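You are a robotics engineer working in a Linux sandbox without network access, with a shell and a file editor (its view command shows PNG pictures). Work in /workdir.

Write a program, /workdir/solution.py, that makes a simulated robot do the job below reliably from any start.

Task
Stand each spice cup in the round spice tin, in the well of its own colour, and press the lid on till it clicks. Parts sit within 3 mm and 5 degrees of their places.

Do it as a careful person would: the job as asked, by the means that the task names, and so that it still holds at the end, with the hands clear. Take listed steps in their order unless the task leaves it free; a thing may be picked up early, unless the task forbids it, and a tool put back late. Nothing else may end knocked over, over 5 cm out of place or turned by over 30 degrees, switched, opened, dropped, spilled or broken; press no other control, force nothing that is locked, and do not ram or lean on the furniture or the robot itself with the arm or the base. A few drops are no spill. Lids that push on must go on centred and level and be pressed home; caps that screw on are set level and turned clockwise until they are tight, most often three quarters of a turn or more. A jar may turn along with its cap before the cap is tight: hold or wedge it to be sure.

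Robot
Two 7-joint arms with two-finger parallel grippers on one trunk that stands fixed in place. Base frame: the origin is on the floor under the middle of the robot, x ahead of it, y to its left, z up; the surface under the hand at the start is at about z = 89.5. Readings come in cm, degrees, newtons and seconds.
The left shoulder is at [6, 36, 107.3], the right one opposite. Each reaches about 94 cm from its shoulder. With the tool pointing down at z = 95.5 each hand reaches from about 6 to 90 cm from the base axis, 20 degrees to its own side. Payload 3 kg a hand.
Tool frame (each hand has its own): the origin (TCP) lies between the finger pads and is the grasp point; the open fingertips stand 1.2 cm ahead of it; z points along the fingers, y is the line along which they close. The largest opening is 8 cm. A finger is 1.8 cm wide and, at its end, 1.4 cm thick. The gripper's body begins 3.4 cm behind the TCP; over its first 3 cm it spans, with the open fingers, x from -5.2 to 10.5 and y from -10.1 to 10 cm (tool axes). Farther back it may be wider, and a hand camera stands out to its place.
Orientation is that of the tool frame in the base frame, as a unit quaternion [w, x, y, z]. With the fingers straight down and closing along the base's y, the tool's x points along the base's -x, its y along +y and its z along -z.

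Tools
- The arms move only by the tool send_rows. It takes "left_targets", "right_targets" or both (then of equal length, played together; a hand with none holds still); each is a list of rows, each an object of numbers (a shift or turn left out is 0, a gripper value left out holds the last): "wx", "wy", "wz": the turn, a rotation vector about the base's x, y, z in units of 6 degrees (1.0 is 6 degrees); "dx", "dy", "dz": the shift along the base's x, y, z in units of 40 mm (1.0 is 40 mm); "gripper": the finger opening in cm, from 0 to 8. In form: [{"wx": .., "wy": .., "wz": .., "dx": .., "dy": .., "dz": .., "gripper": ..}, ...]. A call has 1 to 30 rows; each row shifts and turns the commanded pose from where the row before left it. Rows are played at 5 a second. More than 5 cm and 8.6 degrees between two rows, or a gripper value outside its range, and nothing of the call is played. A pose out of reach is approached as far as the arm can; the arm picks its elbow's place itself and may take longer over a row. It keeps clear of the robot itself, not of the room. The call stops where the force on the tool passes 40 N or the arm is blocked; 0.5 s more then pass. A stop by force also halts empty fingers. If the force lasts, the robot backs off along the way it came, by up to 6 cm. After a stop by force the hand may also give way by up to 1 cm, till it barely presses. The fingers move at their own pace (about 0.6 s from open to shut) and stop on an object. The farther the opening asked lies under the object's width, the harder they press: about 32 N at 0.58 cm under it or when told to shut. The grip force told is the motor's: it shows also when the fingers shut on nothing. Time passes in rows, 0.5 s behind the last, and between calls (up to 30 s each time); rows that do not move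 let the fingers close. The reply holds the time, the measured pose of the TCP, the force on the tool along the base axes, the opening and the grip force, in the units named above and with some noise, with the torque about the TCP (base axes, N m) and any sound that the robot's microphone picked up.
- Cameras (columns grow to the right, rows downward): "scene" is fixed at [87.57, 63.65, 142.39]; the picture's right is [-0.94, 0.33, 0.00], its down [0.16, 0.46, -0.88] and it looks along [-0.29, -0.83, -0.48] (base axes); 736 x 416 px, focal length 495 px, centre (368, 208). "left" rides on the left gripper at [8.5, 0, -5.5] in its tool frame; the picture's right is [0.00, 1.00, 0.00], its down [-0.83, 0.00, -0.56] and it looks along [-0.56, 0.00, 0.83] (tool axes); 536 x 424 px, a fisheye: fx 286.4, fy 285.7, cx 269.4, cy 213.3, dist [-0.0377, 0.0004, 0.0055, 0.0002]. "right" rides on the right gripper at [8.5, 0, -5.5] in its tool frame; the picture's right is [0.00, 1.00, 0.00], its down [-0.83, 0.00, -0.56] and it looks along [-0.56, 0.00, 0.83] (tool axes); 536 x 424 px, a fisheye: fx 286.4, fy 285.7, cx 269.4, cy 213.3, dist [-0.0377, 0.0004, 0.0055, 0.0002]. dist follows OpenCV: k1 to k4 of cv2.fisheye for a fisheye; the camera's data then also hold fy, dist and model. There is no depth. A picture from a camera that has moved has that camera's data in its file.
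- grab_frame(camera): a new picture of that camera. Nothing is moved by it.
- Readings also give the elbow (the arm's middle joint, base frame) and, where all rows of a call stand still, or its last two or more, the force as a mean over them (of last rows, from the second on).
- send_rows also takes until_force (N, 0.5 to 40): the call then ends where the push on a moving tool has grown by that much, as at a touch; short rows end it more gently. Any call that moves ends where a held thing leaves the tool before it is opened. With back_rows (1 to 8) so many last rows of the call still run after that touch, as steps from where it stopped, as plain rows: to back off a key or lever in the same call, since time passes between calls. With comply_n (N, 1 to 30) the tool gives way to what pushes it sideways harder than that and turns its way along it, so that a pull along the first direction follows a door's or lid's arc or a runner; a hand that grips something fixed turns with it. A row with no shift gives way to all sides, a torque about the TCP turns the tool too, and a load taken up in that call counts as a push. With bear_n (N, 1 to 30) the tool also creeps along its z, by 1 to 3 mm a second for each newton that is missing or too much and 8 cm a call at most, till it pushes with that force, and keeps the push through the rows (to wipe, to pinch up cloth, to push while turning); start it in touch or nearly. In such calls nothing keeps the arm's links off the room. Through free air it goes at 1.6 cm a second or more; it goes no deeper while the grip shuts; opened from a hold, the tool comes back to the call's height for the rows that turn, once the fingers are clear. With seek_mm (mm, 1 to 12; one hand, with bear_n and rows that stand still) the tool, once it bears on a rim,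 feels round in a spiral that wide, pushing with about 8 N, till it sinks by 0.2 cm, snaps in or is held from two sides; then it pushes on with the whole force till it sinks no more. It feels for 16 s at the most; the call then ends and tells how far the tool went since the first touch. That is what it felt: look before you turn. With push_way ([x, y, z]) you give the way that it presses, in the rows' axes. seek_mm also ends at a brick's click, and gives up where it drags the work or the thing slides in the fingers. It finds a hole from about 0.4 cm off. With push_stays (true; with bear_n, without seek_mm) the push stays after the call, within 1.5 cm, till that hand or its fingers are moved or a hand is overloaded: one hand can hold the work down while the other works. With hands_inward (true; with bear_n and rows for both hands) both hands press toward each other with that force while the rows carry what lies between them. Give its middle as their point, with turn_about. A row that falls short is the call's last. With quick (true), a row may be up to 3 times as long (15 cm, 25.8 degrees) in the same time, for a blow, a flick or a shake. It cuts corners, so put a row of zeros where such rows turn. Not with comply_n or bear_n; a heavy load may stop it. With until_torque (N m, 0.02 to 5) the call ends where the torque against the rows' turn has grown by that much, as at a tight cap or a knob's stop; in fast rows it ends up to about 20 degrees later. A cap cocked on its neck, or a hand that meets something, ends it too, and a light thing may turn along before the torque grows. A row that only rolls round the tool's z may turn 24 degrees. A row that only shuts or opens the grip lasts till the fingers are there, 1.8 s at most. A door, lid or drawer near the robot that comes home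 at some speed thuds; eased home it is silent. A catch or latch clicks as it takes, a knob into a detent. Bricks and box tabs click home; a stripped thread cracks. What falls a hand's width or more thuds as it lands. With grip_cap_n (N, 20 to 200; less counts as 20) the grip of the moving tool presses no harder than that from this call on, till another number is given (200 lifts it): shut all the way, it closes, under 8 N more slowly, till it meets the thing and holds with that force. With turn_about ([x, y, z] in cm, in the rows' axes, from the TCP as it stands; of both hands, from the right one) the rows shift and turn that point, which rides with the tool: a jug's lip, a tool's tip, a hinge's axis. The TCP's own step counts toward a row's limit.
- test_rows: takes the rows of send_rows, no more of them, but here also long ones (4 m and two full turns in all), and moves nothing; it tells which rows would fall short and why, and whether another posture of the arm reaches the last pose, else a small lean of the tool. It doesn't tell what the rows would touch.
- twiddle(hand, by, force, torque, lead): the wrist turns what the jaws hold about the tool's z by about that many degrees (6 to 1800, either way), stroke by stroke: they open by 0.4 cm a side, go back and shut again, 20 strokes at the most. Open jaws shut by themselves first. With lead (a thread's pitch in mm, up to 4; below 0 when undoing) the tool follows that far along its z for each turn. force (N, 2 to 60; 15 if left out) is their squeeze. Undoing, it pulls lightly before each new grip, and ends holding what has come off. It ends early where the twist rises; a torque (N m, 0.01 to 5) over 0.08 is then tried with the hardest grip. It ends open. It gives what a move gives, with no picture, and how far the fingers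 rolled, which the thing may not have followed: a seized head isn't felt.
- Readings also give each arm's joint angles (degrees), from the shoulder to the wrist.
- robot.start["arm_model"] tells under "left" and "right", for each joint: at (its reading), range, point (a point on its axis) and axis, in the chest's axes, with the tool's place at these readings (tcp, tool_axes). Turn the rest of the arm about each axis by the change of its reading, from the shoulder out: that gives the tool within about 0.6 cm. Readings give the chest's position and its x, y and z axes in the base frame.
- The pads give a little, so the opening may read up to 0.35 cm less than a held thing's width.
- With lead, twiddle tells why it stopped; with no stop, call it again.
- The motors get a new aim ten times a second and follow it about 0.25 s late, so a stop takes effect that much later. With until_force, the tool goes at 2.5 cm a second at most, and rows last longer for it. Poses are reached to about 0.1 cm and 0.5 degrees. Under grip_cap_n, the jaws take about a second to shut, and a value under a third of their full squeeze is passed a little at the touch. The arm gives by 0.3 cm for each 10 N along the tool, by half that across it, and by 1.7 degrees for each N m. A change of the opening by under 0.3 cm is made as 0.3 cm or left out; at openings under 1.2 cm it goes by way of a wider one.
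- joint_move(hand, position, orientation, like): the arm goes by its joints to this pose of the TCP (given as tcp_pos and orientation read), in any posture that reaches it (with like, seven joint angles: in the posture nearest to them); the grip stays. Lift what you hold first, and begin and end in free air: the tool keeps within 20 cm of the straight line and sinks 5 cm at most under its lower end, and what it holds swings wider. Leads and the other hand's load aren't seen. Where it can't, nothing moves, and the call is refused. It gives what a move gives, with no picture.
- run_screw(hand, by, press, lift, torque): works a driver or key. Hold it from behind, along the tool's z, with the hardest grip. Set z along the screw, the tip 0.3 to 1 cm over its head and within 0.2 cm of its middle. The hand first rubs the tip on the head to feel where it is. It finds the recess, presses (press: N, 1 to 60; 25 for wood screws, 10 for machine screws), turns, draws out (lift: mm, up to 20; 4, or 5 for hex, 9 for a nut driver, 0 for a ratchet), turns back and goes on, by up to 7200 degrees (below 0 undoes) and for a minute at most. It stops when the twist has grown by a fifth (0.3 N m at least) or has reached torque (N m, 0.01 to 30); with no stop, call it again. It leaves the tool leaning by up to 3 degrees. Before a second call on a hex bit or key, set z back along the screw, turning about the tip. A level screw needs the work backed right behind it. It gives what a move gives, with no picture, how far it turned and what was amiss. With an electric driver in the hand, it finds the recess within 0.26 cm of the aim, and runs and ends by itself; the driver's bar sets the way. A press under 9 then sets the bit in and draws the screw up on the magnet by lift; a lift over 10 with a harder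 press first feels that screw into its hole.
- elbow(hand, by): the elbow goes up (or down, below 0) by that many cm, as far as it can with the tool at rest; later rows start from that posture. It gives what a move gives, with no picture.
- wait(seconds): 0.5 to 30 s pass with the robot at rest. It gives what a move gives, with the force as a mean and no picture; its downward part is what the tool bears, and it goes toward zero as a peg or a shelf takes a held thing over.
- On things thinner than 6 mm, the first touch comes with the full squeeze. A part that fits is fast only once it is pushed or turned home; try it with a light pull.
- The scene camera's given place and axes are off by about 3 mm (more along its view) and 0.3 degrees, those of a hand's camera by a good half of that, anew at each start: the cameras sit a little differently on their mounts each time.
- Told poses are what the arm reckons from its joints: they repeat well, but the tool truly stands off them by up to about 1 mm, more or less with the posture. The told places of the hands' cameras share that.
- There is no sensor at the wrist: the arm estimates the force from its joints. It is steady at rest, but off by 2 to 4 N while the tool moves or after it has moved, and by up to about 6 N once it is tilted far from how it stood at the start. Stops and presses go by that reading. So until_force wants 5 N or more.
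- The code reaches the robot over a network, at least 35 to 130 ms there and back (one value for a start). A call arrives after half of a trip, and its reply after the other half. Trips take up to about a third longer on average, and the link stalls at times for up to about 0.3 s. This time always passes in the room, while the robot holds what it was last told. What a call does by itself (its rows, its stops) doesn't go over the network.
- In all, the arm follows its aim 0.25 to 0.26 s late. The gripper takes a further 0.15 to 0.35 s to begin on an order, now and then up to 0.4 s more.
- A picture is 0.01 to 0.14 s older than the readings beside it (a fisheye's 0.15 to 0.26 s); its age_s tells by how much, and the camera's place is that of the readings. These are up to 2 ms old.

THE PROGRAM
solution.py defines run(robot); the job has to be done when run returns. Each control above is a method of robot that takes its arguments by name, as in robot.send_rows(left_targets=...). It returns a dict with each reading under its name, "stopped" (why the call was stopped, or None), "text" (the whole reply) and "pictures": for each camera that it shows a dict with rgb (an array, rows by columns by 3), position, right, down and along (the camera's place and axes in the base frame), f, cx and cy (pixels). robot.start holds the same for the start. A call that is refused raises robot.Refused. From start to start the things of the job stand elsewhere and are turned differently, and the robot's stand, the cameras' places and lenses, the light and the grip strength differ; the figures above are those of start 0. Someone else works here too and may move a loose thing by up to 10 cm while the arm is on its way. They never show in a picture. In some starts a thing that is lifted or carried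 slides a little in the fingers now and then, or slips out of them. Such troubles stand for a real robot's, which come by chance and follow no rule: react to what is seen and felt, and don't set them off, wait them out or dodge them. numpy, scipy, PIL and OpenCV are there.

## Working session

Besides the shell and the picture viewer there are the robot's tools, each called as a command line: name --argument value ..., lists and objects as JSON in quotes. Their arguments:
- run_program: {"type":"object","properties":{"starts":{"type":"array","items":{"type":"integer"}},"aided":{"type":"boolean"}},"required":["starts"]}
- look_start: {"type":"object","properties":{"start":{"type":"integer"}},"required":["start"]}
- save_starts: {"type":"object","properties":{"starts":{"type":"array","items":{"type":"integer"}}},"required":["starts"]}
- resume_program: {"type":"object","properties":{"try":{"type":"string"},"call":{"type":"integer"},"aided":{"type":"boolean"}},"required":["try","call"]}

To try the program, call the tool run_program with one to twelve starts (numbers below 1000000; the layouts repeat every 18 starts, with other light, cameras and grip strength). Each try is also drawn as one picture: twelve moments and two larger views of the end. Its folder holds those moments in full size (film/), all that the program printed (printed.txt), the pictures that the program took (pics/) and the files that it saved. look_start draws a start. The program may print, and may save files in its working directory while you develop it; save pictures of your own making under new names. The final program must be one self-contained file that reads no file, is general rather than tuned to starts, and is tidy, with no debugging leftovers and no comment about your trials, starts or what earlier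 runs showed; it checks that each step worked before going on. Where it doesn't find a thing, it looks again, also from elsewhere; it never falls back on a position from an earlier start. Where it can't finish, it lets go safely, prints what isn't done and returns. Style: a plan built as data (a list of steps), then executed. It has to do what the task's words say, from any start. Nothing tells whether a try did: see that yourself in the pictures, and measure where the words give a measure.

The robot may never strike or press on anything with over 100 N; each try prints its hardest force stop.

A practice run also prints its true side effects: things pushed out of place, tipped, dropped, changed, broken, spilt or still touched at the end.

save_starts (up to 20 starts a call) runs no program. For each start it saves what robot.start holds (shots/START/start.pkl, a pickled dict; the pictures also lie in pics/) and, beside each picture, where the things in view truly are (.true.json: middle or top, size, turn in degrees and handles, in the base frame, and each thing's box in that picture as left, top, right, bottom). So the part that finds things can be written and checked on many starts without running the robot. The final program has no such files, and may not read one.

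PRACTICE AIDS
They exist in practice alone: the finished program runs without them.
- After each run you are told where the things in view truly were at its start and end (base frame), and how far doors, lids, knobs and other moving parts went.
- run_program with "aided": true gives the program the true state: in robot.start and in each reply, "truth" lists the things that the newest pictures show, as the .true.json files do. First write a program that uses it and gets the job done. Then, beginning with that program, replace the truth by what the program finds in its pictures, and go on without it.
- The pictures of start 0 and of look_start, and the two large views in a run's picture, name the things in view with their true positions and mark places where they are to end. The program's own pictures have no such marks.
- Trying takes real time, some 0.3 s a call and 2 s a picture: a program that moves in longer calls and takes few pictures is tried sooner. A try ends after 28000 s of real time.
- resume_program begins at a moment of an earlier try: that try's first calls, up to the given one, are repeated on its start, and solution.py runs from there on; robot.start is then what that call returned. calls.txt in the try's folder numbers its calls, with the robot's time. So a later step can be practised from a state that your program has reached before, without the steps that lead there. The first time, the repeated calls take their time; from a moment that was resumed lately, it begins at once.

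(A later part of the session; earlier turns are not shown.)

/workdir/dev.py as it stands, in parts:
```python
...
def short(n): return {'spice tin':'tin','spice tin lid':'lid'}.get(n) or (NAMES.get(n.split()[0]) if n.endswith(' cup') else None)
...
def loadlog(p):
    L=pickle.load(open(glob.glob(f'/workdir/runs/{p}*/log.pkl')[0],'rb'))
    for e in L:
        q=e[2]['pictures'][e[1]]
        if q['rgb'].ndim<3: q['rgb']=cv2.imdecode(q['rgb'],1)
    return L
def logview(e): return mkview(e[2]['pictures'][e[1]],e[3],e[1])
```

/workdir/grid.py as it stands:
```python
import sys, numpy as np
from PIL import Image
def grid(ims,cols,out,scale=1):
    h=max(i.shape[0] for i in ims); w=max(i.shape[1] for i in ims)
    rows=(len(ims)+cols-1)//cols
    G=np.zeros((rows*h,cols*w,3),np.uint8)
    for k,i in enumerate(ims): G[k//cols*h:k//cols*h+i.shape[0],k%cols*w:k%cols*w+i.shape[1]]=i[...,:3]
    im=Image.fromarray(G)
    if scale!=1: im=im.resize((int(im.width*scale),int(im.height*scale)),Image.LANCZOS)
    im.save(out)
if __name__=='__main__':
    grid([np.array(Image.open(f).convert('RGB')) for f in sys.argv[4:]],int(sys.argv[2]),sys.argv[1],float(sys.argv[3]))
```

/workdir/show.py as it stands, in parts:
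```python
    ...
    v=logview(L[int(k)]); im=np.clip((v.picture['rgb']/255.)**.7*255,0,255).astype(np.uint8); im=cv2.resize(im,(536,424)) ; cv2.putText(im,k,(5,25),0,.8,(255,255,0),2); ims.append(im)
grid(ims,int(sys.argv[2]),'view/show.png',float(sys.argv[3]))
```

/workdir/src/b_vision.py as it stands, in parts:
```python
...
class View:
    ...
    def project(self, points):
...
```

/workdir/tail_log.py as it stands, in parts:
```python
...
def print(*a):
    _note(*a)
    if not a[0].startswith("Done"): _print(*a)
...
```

run_program --starts '[1,2,4,6]' --aided true

```text
start 1: the program ran to its end; ended at 1928 s after 501 calls; force stops 0; side effects: none; picture: runs/008_start1/film.png
truly, at the start (base frame, cm): spice tin middle [62.0, -22.2, 92.3], turned 0.0 degrees; turmeric cup middle [54.4, -2.9, 91.9], turned -141.0 degrees; chilli cup middle [78.8, -7.1, 91.9], turned -65.0 degrees; elachi cup middle [57.9, 18.8, 91.9], turned -121.0 degrees; salt cup middle [61.2, 8.8, 91.9], turned -102.0 degrees; jeera cup middle [62.4, -6.4, 91.9], turned -107.0 degrees; pepper cup middle [70.8, 0.9, 91.9], turned 68.0 degrees; cloves cup middle [70.3, -8.3, 91.9], turned 39.0 degrees; masala cup middle [73.6, 19.9, 91.9], turned -91.0 degrees; spice tin lid middle [66.3, -45.1, 91.5], turned 102.0 degrees; water jug middle [90.0, -14.3, 97.0], turned 90.0 degrees; dial middle [85.0, -49.0, 94.3], turned to 0.0 degrees (shut 0.0, open 355.0); fourth bench drawer middle [72.9, -31.3, 76.2], slid to 0.0 (shut 0.0, open 39.0); enamel mug middle [85.0, 50.9, 93.8], turned 90.0 degrees; filter tap middle [101.1, -35.0, 108.7], turned to -0.0 degrees (shut 0.0, open 50.0); cup of amasi starter middle [85.0, 3.0, 92.8], turned -90.0 degrees
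truly, at the end (base frame, cm): spice tin middle [61.9, -22.2, 92.3], turned 0.0 degrees; turmeric cup middle [61.9, -16.3, 92.3], turned -120.0 degrees; chilli cup middle [66.3, -11.8, 91.9], turned -21.0 degrees; elachi cup middle [56.2, -23.6, 92.3], turned -163.0 degrees; salt cup middle [59.3, -27.4, 92.3], turned -112.0 degrees; jeera cup middle [64.5, -27.6, 92.3], turned -47.0 degrees; pepper cup middle [70.8, 0.9, 91.9], turned 68.0 degrees; cloves cup middle [66.5, -18.6, 92.3], turned 40.0 degrees; masala cup middle [61.4, -23.7, 93.3], turned -78.0 degrees; spice tin lid middle [66.3, -45.1, 91.5], turned 102.0 degrees; dial middle [85.0, -49.0, 94.3], turned to 0.0 degrees (shut 0.0, open 355.0)
truly, parts that move: dial turns from 0 (shut) to 355 (open) degrees: 0 at the start, 0 to 0 on the way, 0 at the end; fourth bench drawer slides from 0 (shut) to 390 (open) mm: 0 at the start, 0 to 0 on the way, 0 at the end; filter tap turns from 0 (shut) to 50 (open) degrees: -0 at the start, -0 to -0 on the way, -0 at the end; roti press lid turns from 0 (shut) to 100 (open) degrees: 100 at the start, 100 to 100 on the way, 100 at the end; third bench drawer slides from 0 (shut) to 390 (open) mm: 0 at the start, 0 to 0 on the way, 0 at the end; second bench drawer slides from 0 (shut) to 390 (open) mm: 0 at the start, 0 to 0 on the way, 0 at the end
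enough.
Trying to stand the black cup in its well: no grasp has room enough.
Trying to stand the black cup in its well: no grasp has room enough.
Trying to stand the black cup in its well: no grasp has room enough.
Trying to stand the black cup in its well: no grasp has room enough.
Trying to stand the red cup in its well: no grasp has room enough.
Trying to stand the red cup in its well: no grasp has room enough.
Trying to stand the red cup in its well: no grasp has room enough.
Trying to stand the red cup in its well: no grasp has room enough.
Trying to stand the red cup in its well: no grasp has room enough.
Trying to stand the orange cup in its well: no grasp has room enough.
Trying to stand the orange cup in its well: no grasp has room enough.
Trying to stand the orange cup in its well: no grasp has room enough.
Trying to stand the orange cup in its well: no grasp has room enough.
Trying to stand the orange cup in its well: no grasp has room enough.
Trying to stand the black cup in its well: no grasp has room enough.
Trying to stand the black cup in its well: no grasp has room enough.
Trying to stand the black cup in its well: no grasp has room enough.
Trying to stand the black cup in its well: no grasp has room enough.
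Trying to stand the black cup in its well: no grasp has room enough.
Trying to stand the red cup in its well: no grasp has room enough.
Trying to stand the red cup in its well: no grasp has room enough.
Trying to stand the red cup in its well: no grasp has room enough.
Trying to stand the red cup in its well: no grasp has room enough.
Trying to stand the red cup in its well: no grasp has room enough.
Trying to stand the orange cup in its well: no grasp has room enough.
Trying to stand the orange cup in its well: no grasp has room enough.
Trying to stand the orange cup in its well: no grasp has room enough.
Trying to stand the orange cup in its well: no grasp has room enough.
Trying to stand the orange cup in its well: no grasp has room enough.
Trying to stand the black cup in its well: the right arm fell short.
Trying to stand the black cup in its well: the right arm fell short.
Trying to stand the black cup in its well: the right arm fell short.
Trying to stand the black cup in its well: the right arm fell short.
Trying to stand the black cup in its well: the right arm fell short.
NOT DONE: stand the red cup in its well.
NOT DONE: stand the orange cup in its well.
NOT DONE: stand the black cup in its well.
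NOT DONE: press the lid on.

start 2: the program ran to its end; ended at 3524 s after 1287 calls; force stops 0; side effects: none; picture: runs/008_start2/film.png
truly, at the start (base frame, cm): spice tin middle [64.4, -26.1, 92.3], turned -88.0 degrees; turmeric cup middle [55.7, 5.7, 91.9], turned -91.0 degrees; chilli cup middle [78.2, -24.0, 91.9], turned -156.0 degrees; elachi cup middle [67.5, -7.2, 91.9], turned -72.0 degrees; salt cup middle [54.9, 16.1, 91.9], turned 147.0 degrees; jeera cup middle [75.9, -12.2, 91.9], turned -113.0 degrees; pepper cup middle [74.3, 13.3, 91.9], turned -125.0 degrees; cloves cup middle [56.8, -9.8, 91.9], turned 162.0 degrees; masala cup middle [66.3, 2.4, 91.9], turned -21.0 degrees; spice tin lid middle [65.8, -49.8, 91.5], turned 42.0 degrees
truly, at the end (base frame, cm): spice tin middle [64.4, -26.1, 92.3], turned -88.0 degrees; turmeric cup middle [70.4, -26.2, 92.1], turned -164.0 degrees; chilli cup middle [67.8, -21.3, 92.4], turned -133.0 degrees; elachi cup middle [62.9, -20.4, 92.3], turned -51.0 degrees; salt cup middle [55.1, -13.1, 91.9], turned 151.0 degrees; jeera cup middle [58.7, -24.0, 92.0], turned -100.0 degrees; pepper cup middle [63.3, -31.8, 92.3], turned -95.0 degrees; cloves cup middle [68.2, -30.6, 92.3], turned 14.0 degrees; masala cup middle [64.4, -26.1, 92.3], turned -30.0 degrees; spice tin lid middle [65.8, -49.8, 91.5], turned 42.0 degrees
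truly, parts that move: roti press lid turns from 0 (shut) to 100 (open) degrees: 100 at the start, 100 to 100 on the way, 100 at the end; third bench drawer slides from 0 (shut) to 390 (open) mm: 0 at the start, 0 to 0 on the way, 0 at the end; dial turns from 0 (shut) to 355 (open) degrees: 0 at the start, 0 to 0 on the way, 0 at the end; fourth bench drawer slides from 0 (shut) to 390 (open) mm: 0 at the start, 0 to 0 on the way, 0 at the end; filter tap turns from 0 (shut) to 50 (open) degrees: -0 at the start, -0 to -0 on the way, -0 at the end; kitchen scale tare button slides from 0 (shut) to 2 (open) mm: -0 at the start, -0 to -0 on the way, -0 at the end
ying to stand the blue cup in its well: no grasp has room enough.
Trying to stand the blue cup in its well: no grasp has room enough.
Trying to stand the blue cup in its well: no grasp has room enough.
Trying to stand the blue cup in its well: no grasp has room enough.
Trying to stand the blue cup in its well: no grasp has room enough.
Trying to stand the orange cup in its well: test drop.
Trying to stand the yellow cup in its well: no grasp has room enough.
Trying to stand the yellow cup in its well: no grasp has room enough.
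Trying to stand the yellow cup in its well: no grasp has room enough.
Trying to stand the yellow cup in its well: no grasp has room enough.
Trying to stand the yellow cup in its well: no grasp has room enough.
Trying to stand the white cup in its well: the cup keeps meeting something above its well.
Trying to stand the white cup in its well: the cup keeps meeting something above its well.
Trying to stand the white cup in its well: the cup keeps meeting something above its well.
Trying to stand the white cup in its well: the cup keeps meeting something above its well.
Trying to stand the white cup in its well: the cup keeps meeting something above its well.
Trying to stand the blue cup in its well: no grasp has room enough.
Trying to stand the blue cup in its well: no grasp has room enough.
Trying to stand the blue cup in its well: no grasp has room enough.
Trying to stand the blue cup in its well: no grasp has room enough.
Trying to stand the blue cup in its well: no grasp has room enough.
Trying to stand the yellow cup in its well: no grasp has room enough.
Trying to stand the yellow cup in its well: no grasp has room enough.
Trying to stand the yellow cup in its well: no grasp has room enough.
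Trying to stand the yellow cup in its well: no grasp has room enough.
Trying to stand the yellow cup in its well: no grasp has room enough.
Trying to stand the white cup in its well: the cup keeps meeting something above its well.
Trying to stand the white cup in its well: the cup keeps meeting something above its well.
Trying to stand the white cup in its well: the cup keeps meeting something above its well.
Trying to stand the white cup in its well: the cup keeps meeting something above its well.
Trying to stand the white cup in its well: the cup keeps meeting something above its well.
NOT DONE: stand the blue cup in its well.
NOT DONE: stand the yellow cup in its well.
NOT DONE: stand the white cup in its well.
NOT DONE: press the lid on.

start 4: the program ran to its end; ended at 3705 s after 1475 calls; force stops 4, the hardest at 64 N; side effects: none; picture: runs/008_start4/film.png
truly, at the start (base frame, cm): spice tin middle [62.5, -21.0, 92.3], turned -86.0 degrees; turmeric cup middle [54.6, 9.1, 91.9], turned -140.0 degrees; chilli cup middle [79.0, -19.7, 91.9], turned -178.0 degrees; elachi cup middle [66.9, 3.3, 91.9], turned -82.0 degrees; salt cup middle [73.2, -5.5, 91.9], turned 58.0 degrees; jeera cup middle [56.6, -3.3, 91.9], turned -111.0 degrees; pepper cup middle [68.8, 16.1, 91.9], turned -142.0 degrees; cloves cup middle [64.4, -5.6, 91.9], turned -104.0 degrees; masala cup middle [60.1, 17.8, 91.9], turned 66.0 degrees; spice tin lid middle [66.7, -45.3, 91.5], turned -32.0 degrees
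truly, at the end (base frame, cm): spice tin middle [64.3, -21.4, 92.3], turned -87.0 degrees; turmeric cup middle [70.2, -21.1, 92.3], turned 176.0 degrees; chilli cup middle [74.2, -16.2, 91.8], turned -57.0 degrees; elachi cup middle [59.2, -5.9, 91.9], turned 133.0 degrees; salt cup middle [59.0, -19.2, 92.3], turned -111.0 degrees; jeera cup middle [63.3, -16.3, 92.2], turned -135.0 degrees; pepper cup middle [63.3, -27.2, 92.3], turned -122.0 degrees; cloves cup middle [68.2, -25.8, 92.3], turned 154.0 degrees; masala cup middle [65.0, -20.8, 92.8], turned -11.0 degrees; spice tin lid middle [66.7, -45.3, 91.5], turned -32.0 degrees; dial middle [85.0, -49.0, 94.3], turned to 0.0 degrees (shut 0.0, open 355.0)
truly, parts that move: dial turns from 0 (shut) to 355 (open) degrees: 0 at the start, 0 to 0 on the way, 0 at the end; roti press lid turns from 0 (shut) to 100 (open) degrees: 100 at the start, 100 to 100 on the way, 100 at the end; third bench drawer slides from 0 (shut) to 390 (open) mm: 0 at the start, 0 to 0 on the way, 0 at the end; fourth bench drawer slides from 0 (shut) to 390 (open) mm: 0 at the start, 0 to 0 on the way, 0 at the end; filter tap turns from 0 (shut) to 50 (open) degrees: -0 at the start, -0 to -0 on the way, -0 at the end; kitchen scale tare button slides from 0 (shut) to 2 (open) mm: -0 at the start, -0 to -0 on the way, -0 at the end
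 above its well.
Trying to stand the green cup in its well: the cup keeps meeting something above its well.
Trying to stand the green cup in its well: the cup keeps meeting something above its well.
Trying to stand the green cup in its well: the cup keeps meeting something above its well.
Trying to stand the green cup in its well: the cup keeps meeting something above its well.
Trying to stand the green cup in its well: the cup keeps meeting something above its well.
Trying to stand the orange cup in its well: no grasp has room enough.
Trying to stand the orange cup in its well: no grasp has room enough.
Trying to stand the orange cup in its well: no grasp has room enough.
Trying to stand the orange cup in its well: no grasp has room enough.
Trying to stand the orange cup in its well: no grasp has room enough.
Trying to stand the red cup in its well: no grasp has room enough.
Trying to stand the red cup in its well: no grasp has room enough.
Trying to stand the red cup in its well: no grasp has room enough.
Trying to stand the red cup in its well: no grasp has room enough.
Trying to stand the red cup in its well: no grasp has room enough.
Trying to stand the blue cup in its well: no grasp has room enough.
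Trying to stand the blue cup in its well: no grasp has room enough.
Trying to stand the blue cup in its well: no grasp has room enough.
Trying to stand the blue cup in its well: no grasp has room enough.
Trying to stand the blue cup in its well: no grasp has room enough.
Trying to stand the green cup in its well: the cup keeps meeting something above its well.
Trying to stand the green cup in its well: the cup keeps meeting something above its well.
Trying to stand the green cup in its well: the cup keeps meeting something above its well.
Trying to stand the green cup in its well: the cup keeps meeting something above its well.
Trying to stand the green cup in its well: the cup keeps meeting something above its well.
Trying to stand the orange cup in its well: no grasp has room enough.
Trying to stand the orange cup in its well: no grasp has room enough.
Trying to stand the orange cup in its well: no grasp has room enough.
Trying to stand the orange cup in its well: no grasp has room enough.
Trying to stand the orange cup in its well: no grasp has room enough.
NOT DONE: stand the red cup in its well.
NOT DONE: stand the blue cup in its well.
NOT DONE: stand the green cup in its well.
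NOT DONE: stand the orange cup in its well.
NOT DONE: press the lid on.

start 6: the program ran to its end; ended at 2560 s after 1118 calls; force stops 0; side effects: none; picture: runs/008_start6/film.png
truly, at the start (base frame, cm): spice tin middle [65.2, -5.7, 92.3], turned -81.0 degrees; turmeric cup middle [67.3, 25.5, 91.9], turned 99.0 degrees; chilli cup middle [76.0, 25.8, 91.9], turned 89.0 degrees; elachi cup middle [57.2, 16.7, 91.9], turned -74.0 degrees; salt cup middle [76.3, 9.1, 91.9], turned 33.0 degrees; jeera cup middle [55.8, 9.9, 91.9], turned -92.0 degrees; pepper cup middle [74.6, 17.4, 91.9], turned -83.0 degrees; cloves cup middle [66.9, 13.4, 91.9], turned -110.0 degrees; masala cup middle [57.7, 25.3, 91.9], turned -5.0 degrees; spice tin lid middle [65.0, -31.3, 91.5], turned -112.0 degrees; cup of amasi starter middle [85.0, 18.0, 92.8], turned -90.0 degrees; dial middle [85.0, -34.0, 94.3], turned to 0.0 degrees (shut 0.0, open 355.0); filter tap middle [101.1, -20.0, 108.7], turned to -0.0 degrees (shut 0.0, open 50.0); third bench drawer middle [72.9, 31.2, 76.2], slid to 0.0 (shut 0.0, open 39.0); water jug middle [90.0, 0.7, 97.0], turned 90.0 degrees; kitchen timer middle [85.0, -34.0, 91.2], turned -90.0 degrees
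truly, at the end (base frame, cm): spice tin middle [65.2, -5.6, 92.3], turned -80.0 degrees; turmeric cup middle [66.2, 11.0, 91.9], turned 30.0 degrees; chilli cup middle [68.0, -0.4, 92.3], turned 20.0 degrees; elachi cup middle [62.9, -0.1, 92.3], turned -43.0 degrees; salt cup middle [59.6, -4.0, 92.3], turned 3.0 degrees; jeera cup middle [60.6, -9.0, 92.3], turned 53.0 degrees; pepper cup middle [67.5, -5.1, 93.2], turned -109.0 degrees; cloves cup middle [69.6, -9.5, 92.3], turned -107.0 degrees; masala cup middle [80.0, -12.9, 91.9], turned -80.0 degrees; spice tin lid middle [65.0, -31.3, 91.5], turned -112.0 degrees; teaspoon middle [77.5, -62.3, 89.8], turned 90.0 degrees
truly, parts that move: dial turns from 0 (shut) to 355 (open) degrees: 0 at the start, 0 to 0 on the way, 0 at the end; filter tap turns from 0 (shut) to 50 (open) degrees: -0 at the start, -0 to -0 on the way, -0 at the end; third bench drawer slides from 0 (shut) to 390 (open) mm: 0 at the start, 0 to 0 on the way, 0 at the end; roti press lid turns from 0 (shut) to 100 (open) degrees: 100 at the start, 100 to 100 on the way, 100 at the end; fourth bench drawer slides from 0 (shut) to 390 (open) mm: 0 at the start, 0 to 0 on the way, 0 at the end; kitchen scale tare button slides from 0 (shut) to 2 (open) mm: -0 at the start, -0 to -0 on the way, -0 at the end
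o stand the black cup in its well: no grasp has room enough.
Trying to stand the black cup in its well: no grasp has room enough.
Trying to stand the yellow cup in its well: the cup keeps meeting something above its well.
Trying to stand the yellow cup in its well: the cup keeps meeting something above its well.
Trying to stand the yellow cup in its well: the cup keeps meeting something above its well.
Trying to stand the yellow cup in its well: stopped in row 8 (right hand): the held thing left the tool.
Trying to stand the yellow cup in its well: the cup keeps meeting something above its well.
Trying to stand the orange cup in its well: stopped in row 7 (right hand): the held thing left the tool.
Trying to stand the orange cup in its well: the cup keeps meeting something above its well.
Trying to stand the orange cup in its well: the cup keeps meeting something above its well.
Trying to stand the orange cup in its well: the cup keeps meeting something above its well.
Trying to stand the orange cup in its well: the cup keeps meeting something above its well.
Trying to stand the black cup in its well: no grasp has room enough.
Trying to stand the black cup in its well: no grasp has room enough.
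Trying to stand the black cup in its well: no grasp has room enough.
Trying to stand the black cup in its well: no grasp has room enough.
Trying to stand the black cup in its well: no grasp has room enough.
Trying to stand the yellow cup in its well: the cup keeps meeting something above its well.
Trying to stand the yellow cup in its well: the cup keeps meeting something above its well.
Trying to stand the yellow cup in its well: the cup keeps meeting something above its well.
Trying to stand the yellow cup in its well: the cup keeps meeting something above its well.
Trying to stand the yellow cup in its well: the cup keeps meeting something above its well.
Trying to stand the orange cup in its well: the cup keeps meeting something above its well.
Trying to stand the orange cup in its well: the cup keeps meeting something above its well.
Trying to stand the orange cup in its well: the cup keeps meeting something above its well.
Trying to stand the orange cup in its well: the cup keeps meeting something above its well.
Trying to stand the orange cup in its well: the cup keeps meeting something above its well.
NOT DONE: stand the black cup in its well.
NOT DONE: stand the yellow cup in its well.
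NOT DONE: stand the orange cup in its well.
NOT DONE: press the lid on.
```

```bash
cd /workdir; for s in 1 2 4 6; do echo "== $s"; grep -E "INJECT|anyhow|^Trying|^Done|probe|transfer" runs/008_start$s/trace.txt | sed 's/np.float64//g; s/array//g; s/  */ /g' | awk '!seen[substr($0,1,75)]++' | cut -c1-170 | head -42; done
```

```text
== 1
Done: find the tin, its lid and the cups.
 transfer blue right 1.03 None 50 110 0 0
 probe blue 0.04
Done: stand the blue cup in its well.
 transfer purple right 0.08 None 40 40 0 0
Done: stand the purple cup in its well.
 transfer yellow right 1.13 None 50 60 0 0
Done: stand the yellow cup in its well.
 transfer red right 1.93 None 10 -40 10 10
 INJECT red 10.3
Trying to stand the red cup in its well: test drop.
 anyhow [((0.45), ([ 66.14, -12.2 , 89.49]), 0), ((0.68), ([74.36, 20.22, 90.45]), 31), ((0.38), ([ 57.28, -18.61, 89.5 ]), 0), ((0.32), ([ 56.44, -19.75, 89.51]), 0)]
 transfer red left 2.05 None -62 -60 31 0
 transfer red right 2.77 None 0 -10 0 0
 anyhow [((0.49), ([ 66.02, -12.41, 89.49]), 0), ((0.45), ([74.15, 19.8 , 90.52]), 44), ((0.37), ([ 56.88, -18.48, 89.5 ]), 0)]
 anyhow [((0.51), ([ 66.08, -12.15, 89.5 ]), 0), ((0.78), ([73.23, 19.88, 90.26]), 25), ((0.41), ([ 57.71, -18.82, 89.5 ]), 0)]
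 transfer red left 2.68 None -120 -70 25 0
 anyhow [((0.66), ([ 66.11, -12.56, 89.5 ]), 0), ((0.89), ([66.74, -9.63, 92.83]), 107)]
Trying to stand the red cup in its well: no grasp has room enough.
 anyhow [((0.46), ([ 66. , -12.53, 89.51]), 0), ((0.75), ([ 79.49, -43.29, 100.02]), 116), ((0.41), ([ 57.16, -18.77, 89.51]), 0)]
 transfer red right 26.04 [57. 0. 89.5] 66 70 50 0
 anyhow [((0.36), ([ 86.73, -50.59, 89.5 ]), 0), ((0.62), ([ 84.65, -47.58, 95.83]), 136)]
 anyhow [((0.37), ([ 86.83, -48.87, 89.5 ]), 0), ((0.64), ([ 85. , -49.47, 96.1 ]), 157)]
 anyhow [((0.39), ([ 86.8 , -49.25, 89.5 ]), 0), ((0.58), ([ 84.63, -47.08, 95.25]), 103)]
 transfer white right 0.83 None 60 50 0 0
Done: stand the white cup in its well.
 transfer green right 1.2 None 70 0 0 0
 INJECT green 3.3
Trying to stand the green cup in its well: test drop.
 anyhow [((0.7), ([ 56.26, -21.32, 90.32]), 2), ((0.49), ([ 56.33, -20.66, 89.51]), 0), ((0.58), ([ 56.37, -21.38, 89.53]), 0)]
 transfer green right 0.82 None 0 0 2 0
Done: stand the green cup in its well.
 transfer orange left 0.99 None -30 -30 10 10
 INJECT orange 4.0
Trying to stand the orange cup in its well: test drop.
 anyhow [((0.43), ([ 62.63, -20.74, 92.59]), 99), ((0.43), ([ 61.87, -22.75, 89.5 ]), 0)]
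 anyhow [((0.58), ([ 61.23, -24.22, 92.73]), 102), ((0.41), ([ 61.84, -22.72, 89.5 ]), 0)]
Trying to stand the orange cup in its well: no grasp has room enough.
 anyhow [((0.47), ([ 61.84, -20.57, 92.57]), 97), ((0.44), ([ 61.71, -22.71, 89.5 ]), 0)]
 anyhow [((0.48), ([ 61.98, -23.57, 92.06]), 87), ((0.42), ([ 61.88, -22.67, 89.51]), 0)]
 anyhow [((0.73), ([ 61.96, -21.46, 92.41]), 70), ((0.33), ([ 58.57, -20.02, 89.5 ]), 0), ((0.39), ([ 61.01, -22.24, 89.51]), 0)]
 anyhow [((0.51), ([ 62.08, -20.56, 92.28]), 91), ((0.42), ([ 61.69, -22.58, 89.49]), 0)]
== 2
Done: find the tin, its lid and the cups.
 transfer red right 0.26 None 40 50 0 0
 INJECT red 10.0
Trying to stand the red cup in its well: test drop.
 anyhow [((0.83), ([ 76.12, -24.51, 89.43]), 0), ((0.54), ([ 77.67, -25.04, 92.88]), 120), ((0.46), ([ 67.94, -21.3 , 89.53]), 1)]
 transfer red right 0.3 None 30 50 0 0
Done: stand the red cup in its well.
 transfer purple right 1.06 None 50 -50 0 0
 INJECT purple 3.4
Trying to stand the purple cup in its well: test drop.
 anyhow [((0.43), ([ 68.12, -30.38, 89.2 ]), 2)]
 anyhow []
 anyhow [((0.33), ([ 68.05, -30.15, 89.55]), 3)]
 anyhow [((0.41), ([ 65.62, -30.39, 90.99]), 55), ((0.37), ([ 68.2 , -30.24, 89.74]), 3)]
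 anyhow [((0.36), ([ 68.23, -30.37, 89.79]), 2)]
 anyhow [((0.84), ([ 67.82, -27.42, 90.19]), 8), ((0.38), ([ 68.79, -26.78, 89.5 ]), 0), ((0.86), ([ 68.52, -28.97, 89.5 ]), 0)]
 transfer purple right 0.69 None -30 -50 0 0
 anyhow [((0.41), ([ 68.1 , -30.39, 89.1 ]), 3)]
 anyhow [((0.31), ([ 68.11, -30.13, 89.57]), 4)]
 anyhow [((0.42), ([ 65.51, -30.42, 91.4 ]), 56), ((0.38), ([ 68.23, -30.25, 89.67]), 4)]
 anyhow [((0.48), ([ 67.53, -29.02, 97.19]), 143), ((0.39), ([ 68.18, -30.33, 89.86]), 3)]
 anyhow [((0.84), ([ 67.91, -27.67, 90.18]), 5), ((0.38), ([ 68.74, -26.7 , 89.5 ]), 0), ((0.88), ([ 68.5 , -28.92, 89.5 ]), 0)]
 transfer purple right 0.74 None -20 -50 0 0
 transfer purple right 1.09 None 50 -50 0 0
 anyhow [((0.39), ([ 68.23, -30.42, 89.45]), 2)]
 anyhow [((0.3), ([ 68.22, -30.24, 89.53]), 2)]
 anyhow [((0.38), ([ 65.61, -30.44, 91.12]), 56), ((0.38), ([ 68.23, -30.22, 89.68]), 3)]
 anyhow [((0.37), ([ 68.21, -30.35, 89.76]), 2)]
 anyhow [((0.59), ([ 65.77, -28.23, 91.84]), 84), ((0.37), ([ 68.74, -26.61, 89.5 ]), 0), ((0.86), ([ 68.49, -28.95, 89.5 ]), 0)]
 anyhow [((0.39), ([ 68.16, -30.38, 89.17]), 2)]
 anyhow [((0.37), ([ 68.19, -30.35, 89.42]), 0)]
 anyhow [((0.42), ([ 65.64, -30.25, 90.86]), 55), ((0.37), ([ 68.25, -30.33, 89.77]), 2)]
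 anyhow [((0.48), ([ 67.32, -29.26, 97.48]), 141), ((0.36), ([ 68.19, -30.45, 89.77]), 0)]
 anyhow [((0.84), ([ 67.9 , -27.62, 90.15]), 6), ((0.37), ([ 68.7 , -26.61, 89.5 ]), 0), ((0.86), ([ 68.48, -28.92, 89.5 ]), 0)]
Trying to stand the purple cup in its well: the purple cup isn't where it seemed to be.
 transfer purple right 0.72 None -20 -50 0 0
 transfer purple right 1.11 None 50 -50 0 0
 anyhow [((0.39), ([ 68.19, -30.41, 89.42]), 2)]
 anyhow [((0.34), ([ 65.6 , -29.64, 91.09]), 68)]
 anyhow [((0.37), ([ 68.16, -30.22, 89.46]), 2)]
 anyhow [((0.41), ([ 65.7 , -30.36, 90.92]), 56), ((0.36), ([ 68.19, -30.2 , 89.67]), 3)]
 anyhow [((0.46), ([ 67.3 , -29.1 , 97.33]), 140), ((0.38), ([ 68.29, -30.38, 89.85]), 3)]
== 4
Done: find the tin, its lid and the cups.
 transfer purple right 1.13 None 50 -50 0 0
Done: stand the purple cup in its well.
 transfer red right 0.61 None 40 50 0 0
 INJECT red 7.6
Trying to stand the red cup in its well: test drop.
 anyhow [((0.48), ([ 73.94, -16.61, 89.49]), 0), ((0.65), ([ 84.2 , -50.41, 92.31]), 41), ((0.47), ([ 65.86, -16.28, 89.19]), 4)]
Trying to stand the red cup in its well: no grasp has room enough.
 anyhow [((0.6), ([ 73.5 , -16.49, 89.5 ]), 0), ((0.63), ([ 85.51, -49.65, 96.22]), 149), ((0.36), ([ 66.69, -20.81, 89.5 ]), 0), ((0.54), ([ 65.42, -15.07, 89.5 ]), 0)]
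 anyhow [((0.61), ([ 73.52, -16.33, 89.5 ]), 0), ((0.75), ([ 72.89, -19.53, 94.06]), 133), ((0.36), ([ 66.76, -20.67, 89.5 ]), 0), ((0.52), ([ 65.46, -15.16, 89.5 ]), 0)]
 anyhow [((0.46), ([ 87.15, -54.17, 89.5 ]), 0), ((0.65), ([ 83.94, -48.11, 93.6 ]), 25), ((0.4), ([ 65.71, -16.23, 89.5 ]), 0)]
 transfer red right 2.88 None -13 50 22 18
 anyhow [((0.6), ([ 73.51, -16.37, 89.5 ]), 0), ((0.82), ([ 72.92, -19.17, 93.47]), 123), ((0.35), ([ 66.76, -20.68, 89.5 ]), 0), ((0.56), ([ 65.45, -15.14, 89.5 ]), 0)]
 transfer blue right 0.19 None 50 30 0 0
 INJECT blue 5.1
Trying to stand the blue cup in its well: test drop.
 anyhow [((0.8), ([ 57.9 , -16.4 , 92.55]), 93), ((0.43), ([ 57.31, -23.96, 89.49]), 0), ((0.38), ([ 59.86, -17.06, 89.51]), 0), ((0.38), ([ 59.64, -17.03, 89.5 ]), 0)]
Trying to stand the blue cup in its well: no grasp has room enough.
 anyhow [((0.8), ([ 57.87, -16.54, 92.55]), 93), ((0.39), ([ 57.31, -24.08, 89.49]), 0), ((0.41), ([ 59.21, -17.21, 89.5 ]), 0), ((0.38), ([ 59.4 , -17.29, 89.51]), 0)]
 anyhow [((0.8), ([ 57.86, -16.54, 92.55]), 93), ((0.39), ([ 57.25, -24.09, 89.5 ]), 0), ((0.38), ([ 59.34, -17.22, 89.5 ]), 0), ((0.39), ([ 59.37, -17.28, 89.51]), 0)]
 anyhow [((0.82), ([ 57.88, -16.53, 92.55]), 93), ((0.39), ([ 57.29, -24.07, 89.5 ]), 0), ((0.38), ([ 59.37, -17.19, 89.5 ]), 0), ((0.39), ([ 59.49, -17.27, 89.5 ]), 0)]
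 transfer white right 0.66 None 40 -20 0 0
Trying to stand the white cup in its well: the cup keeps meeting something above its well.
 transfer white right 0.75 None 50 -20 0 0
 INJECT white 8.1
Trying to stand the white cup in its well: test drop.
 anyhow [((0.69), ([ 57.1 , -10.24, 89.48]), 0), ((0.68), ([98.19, -3.07, 99.14]), 175)]
 transfer white left 0.78 None -60 -20 0 0
 transfer green left 0.55 None -50 -70 0 0
 INJECT green 8.1
Trying to stand the green cup in its well: test drop.
 anyhow [((0.68), ([63.03, -6.44, 89.47]), 0), ((0.79), ([78.6 , 26. , 97.66]), 16)]
 transfer green left 0.69 None -29 -70 16 0
 transfer green left 0.48 None -60 -70 0 0
Trying to stand the green cup in its well: the cup keeps meeting something above its well.
 transfer yellow right 1.15 None 60 20 0 0
Trying to stand the yellow cup in its well: the fingers don't hold the knob.
 anyhow [((0.71), ([56.11, 2.89, 89.41]), 0), ((0.34), ([ 65.8 , -16.6 , 89.51]), 0)]
 transfer yellow right 1.14 None 60 20 0 0
Done: stand the yellow cup in its well.
 transfer black right 1.33 None 60 80 10 10
Done: stand the black cup in its well.
== 6
Done: find the tin, its lid and the cups.
 transfer blue right 0.37 None 60 30 0 0
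 INJECT blue 5.3
Trying to stand the blue cup in its well: test drop.
 anyhow [((0.91), ([ 81.74, -47.04, 96.48]), 168), ((0.43), ([60.47, -8.92, 89.48]), 1), ((0.85), ([69.75, -9.62, 89.46]), 1)]
Trying to stand the blue cup in its well: no grasp has room enough.
 anyhow [((0.3), ([ 86.46, -54.49, 89.5 ]), 0), ((0.9), ([87.67, -1.56, 94.14]), 165)]
 anyhow [((0.64), ([ 78.81, -40.08, 98.88]), 64), ((0.47), ([60.27, -8.84, 89.63]), 2), ((0.95), ([69.61, -9.55, 89.59]), 2)]
 transfer blue right 1.5 None -38 30 2 0
Done: stand the blue cup in its well.
 transfer white left 1.31 None 0 -30 0 0
Done: stand the white cup in its well.
 transfer purple left 0.92 None -40 -40 10 10
Done: stand the purple cup in its well.
 transfer green right 1.0 None 70 100 0 0
Done: stand the green cup in its well.
 transfer black left 1.57 None -30 -60 0 0
 INJECT black 7.1
Trying to stand the black cup in its well: test drop.
 anyhow [((0.32), ([106.5 , -30.61, 89.5 ]), 0), ((0.69), ([66.63, -5.36, 92.59]), 110), ((0.41), ([67.31, -2.95, 89.5 ]), 0), ((0.47), ([ 64.92, -11.35, 89.49]), 0), ((0
Trying to stand the black cup in its well: no grasp has room enough.
 anyhow [((0.37), ([48.92, -7.59, 89.5 ]), 0), ((0.57), ([66.26, -3.58, 92.14]), 106), ((0.34), ([67.21, -2.65, 89.5 ]), 0), ((0.42), ([ 64.58, -11.57, 89.5 ]), 0), ((0.6
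 transfer black right 1.26 None 90 70 0 0
 transfer black right 1.12 None 50 60 0 0
 anyhow [((0.41), ([ 66.33, -12.57, 89.51]), 0), ((0.66), ([68.13, -5.23, 94.08]), 154), ((0.42), ([ 65.34, -12.09, 89.5 ]), 0), ((0.6), ([68.35, -4.05, 89.53]), 0), ((0.
 anyhow [((0.41), ([109.6 , 1.91, 89.5 ]), 0), ((0.5), ([ 49.1 , -20.03, 97.35]), 42), ((0.34), ([67.22, -2.93, 89.51]), 0), ((0.47), ([ 64.83, -11.55, 89.5 ]), 0), ((0.6
Trying to stand the black cup in its well: the fingers met something on their way to the knob.
 anyhow [((0.34), ([48.84, -7.8 , 89.5 ]), 0), ((0.61), ([66.11, -3.66, 92.32]), 109), ((0.35), ([67.13, -2.73, 89.5 ]), 0), ((0.46), ([ 64.82, -11.54, 89.5 ]), 0), ((0.6
 transfer yellow left 1.47 None -30 -20 0 0
 INJECT yellow 7.5
Trying to stand the yellow cup in its well: test drop.
 anyhow [((0.49), ([70.88, 4.63, 89.49]), 0), ((0.57), ([108.35, -19.79, 98.09]), 155)]
Trying to stand the yellow cup in its well: no grasp has room enough.
 anyhow [((0.55), ([71.39, 4.38, 89.51]), 0), ((0.37), ([98.45, -1.32, 92.04]), 90)]
 transfer yellow right 0.97 None 50 20 0 0
 anyhow [((0.52), ([70.87, 4.52, 89.5 ]), 0), ((0.41), ([104.26, 25.24, 97.85]), 40)]
 anyhow [((0.52), ([70.98, 4.86, 89.49]), 0), ((0.53), ([106.97, 26.51, 96.82]), 44)]
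 anyhow [((0.53), ([71.12, 4.71, 89.49]), 0), ((0.47), ([72.73, 4.83, 92.97]), 128)]
 anyhow [((0.53), ([71.21, 4.18, 89.5 ]), 0), ((0.42), ([97.78, -1.96, 92.67]), 87)]
 anyhow [((0.5), ([71.32, 5.27, 89.5 ]), 0), ((0.68), ([103.74, -26.59, 99.17]), 113)]
 anyhow [((0.36), ([94.34, -0.42, 93.95]), 93)]
 anyhow [((0.54), ([71.2 , 4.14, 89.5 ]), 0), ((0.37), ([98. , -1.79, 92.88]), 88)]
```

```bash
cd /workdir; cat > mkcases.py <<'E'
# gather (views, truth) for each first search after a drop
from dev import *
import sys,re,os
cases=pickle.load(open('cases.pkl','rb')) if os.path.exists('cases.pkl') else []
for run in sys.argv[1:]:
    L=loadlog(run); lines=open(f'runs/{run}/trace.txt').read().split('\n'); name=None; pics=[]; seated=set()
    for l in lines:
        m=re.match(r'Done: stand the (\w+) cup',l)
        if m: seated.add(m.group(1))
        m=re.match(r'Trying to (?:stand the (\w+) cup|press the (lid)).*(test drop|left the tool)',l)
        if m: name=m.group(1) or m.group(2); pics=[]
        m=re.match(r'\s+\[\d+\] pic (\d+)',l)
        if m and name: pics.append(int(m.group(1)))
        if 'anyhow' in l and name:
            T={}
            for k in pics[-3:]:
                for t in L[k][2].get('truth') or []: T[short(t['name']) or t['name']]=t
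            cases.append(dict(run=run,name=name,pics=pics[-3:],entries=[L[k] for k in pics[-3:]],truth=T,seated=set(seated)))
            t=T.get(name,{}); print(len(cases)-1,run,name,pics[-3:],t.get('centre'),t.get('tilt'),t.get('yaw'),t.get('foot_top_z'),'tin',T.get('tin',{}).get('centre'),T.get('tin',{}).get('yaw')); name=None
pickle.dump(cases,open('cases.pkl','wb'))
E
python mkcases.py 008_start1 008_start2 008_start4 008_start6
cat > showcases.py <<'E'
from dev import *
import sys
C=pickle.load(open('cases.pkl','rb')); ims=[]
for i in map(int,sys.argv[1:]):
    c=C[i]; t=c['truth'].get(c['name'])
    if not t: continue
    v=logview(c['entries'][1]); u=v.project(np.array(t['centre'])).astype(int); h=70
    im=np.pad(np.clip((v.picture['rgb']/255.)**.7*255,0,255).astype(np.uint8),((h,h),(h,h),(0,0)))[u[1]:u[1]+2*h,u[0]:u[0]+2*h]
    im=cv2.resize(im,(280,280),interpolation=cv2.INTER_CUBIC); cv2.putText(im,f"{i} {c['name']}",(5,22),0,.7,(255,255,0),2); ims.append(im)
grid(ims,5,'view/show.png',1)
E
python showcases.py $(seq 0 24) 2>&1 | tail -1
```

```text
0 008_start1 red [22, 23, 24] [66.3, -11.8, 91.9] 90 -21.0 [88.6, 95.1] tin [61.9, -22.3, 92.3] 0.0
1 008_start1 green [56, 57, 58] [56.3, -21.4, 93.2] 0 -160.0 [90.8, 95.7] tin [61.9, -22.2, 92.3] 0.0
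2 008_start1 orange [65, 66, 67] [61.4, -23.7, 93.3] 70 -78.0 [89.4, 97.3] tin [61.9, -22.2, 92.3] 0.0
3 008_start2 red [10, 11, 12] [76.1, -24.6, 91.9] 0 -154.0 [89.5, 94.4] tin [64.4, -26.1, 92.3] -88.0
4 008_start2 purple [19, 20, 21] [67.6, -27.3, 93.2] 0 73.0 [90.8, 95.7] tin [64.4, -26.1, 92.3] -88.0
5 008_start2 blue [158, 159, 160] [58.8, -24.1, 92.0] 134 -99.0 [88.5, 95.5] tin [64.4, -26.1, 92.3] -88.0
6 008_start2 green [176, 177, 178] [65.9, -14.4, 91.9] 0 -62.0 [89.5, 94.4] tin [64.4, -26.1, 92.3] -88.0
7 008_start2 yellow [215, 216, 217] [70.1, -25.2, 93.9] 139 -167.0 [90.2, 97.7] tin [64.4, -26.1, 92.3] -88.0
8 008_start2 white [240, 241, 242] [54.6, -15.1, 91.9] 90 42.0 [89.1, 94.6] tin [64.4, -26.1, 92.3] -88.0
9 008_start2 orange [326, 327, 328] [70.1, -29.6, 97.4] 5 -27.0 [94.7, 100.2] tin [64.4, -26.1, 92.3] -88.0
10 008_start4 red [14, 15, 16] [74.1, -16.2, 91.9] 90 -54.0 [89.1, 94.6] tin [62.5, -21.0, 92.3] -86.0
11 008_start4 blue [32, 33, 34] [59.8, -18.0, 93.1] 90 -129.0 [90.3, 95.9] tin [62.5, -21.0, 92.3] -86.0
12 008_start4 white [52, 53, 54] [57.3, -10.3, 91.9] 0 -21.0 [89.5, 94.4] tin [62.5, -21.0, 92.3] -86.0
13 008_start4 green [75, 76, 77] [63.2, -6.5, 91.9] 0 -92.0 [89.5, 94.4] tin [62.5, -21.0, 92.3] -86.0
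14 008_start4 orange [129, 130, 131] [63.1, -20.3, 92.8] 90 -7.0 [89.1, 96.5] tin [62.5, -21.0, 92.3] -86.0
15 008_start6 blue [10, 11, 12] [69.5, -9.6, 92.3] 0 -16.0 [89.9, 94.8] tin [65.3, -5.7, 92.3] -81.0
16 008_start6 black [37, 38, 39] [67.4, -4.4, 93.2] 0 -112.0 [90.8, 95.7] tin [65.3, -5.7, 92.3] -81.0
17 008_start6 yellow [57, 58, 59] [70.9, 4.9, 91.9] 90 155.0 [88.7, 95.0] tin [65.3, -5.7, 92.3] -81.0
18 008_start6 orange [111, 112, 113] [67.1, -0.5, 94.8] 45 -21.0 [90.7, 98.9] tin [65.3, -5.7, 92.3] -81.0
19 008_start6 red [138, 139, 140] [68.8, 6.9, 91.9] 0 20.0 [89.5, 94.4] tin [65.2, -5.6, 92.3] -80.0
20 008_start6 yellow [179, 180, 181] [68.2, 9.0, 91.9] 0 -94.0 [89.5, 94.4] tin [65.2, -5.6, 92.3] -80.0
21 008_start6 orange [190, 191, 192] [71.0, -7.1, 96.7] 25 -70.0 [93.0, 100.3] tin [65.2, -5.6, 92.3] -80.0
IndexError: list index out of range
```

```bash
cd /workdir; python showcases.py 0 1 2 4 5 7 8 9 10 11 14 15 16 17 18 21 3 12 13 19
```

```text
(no output)
```

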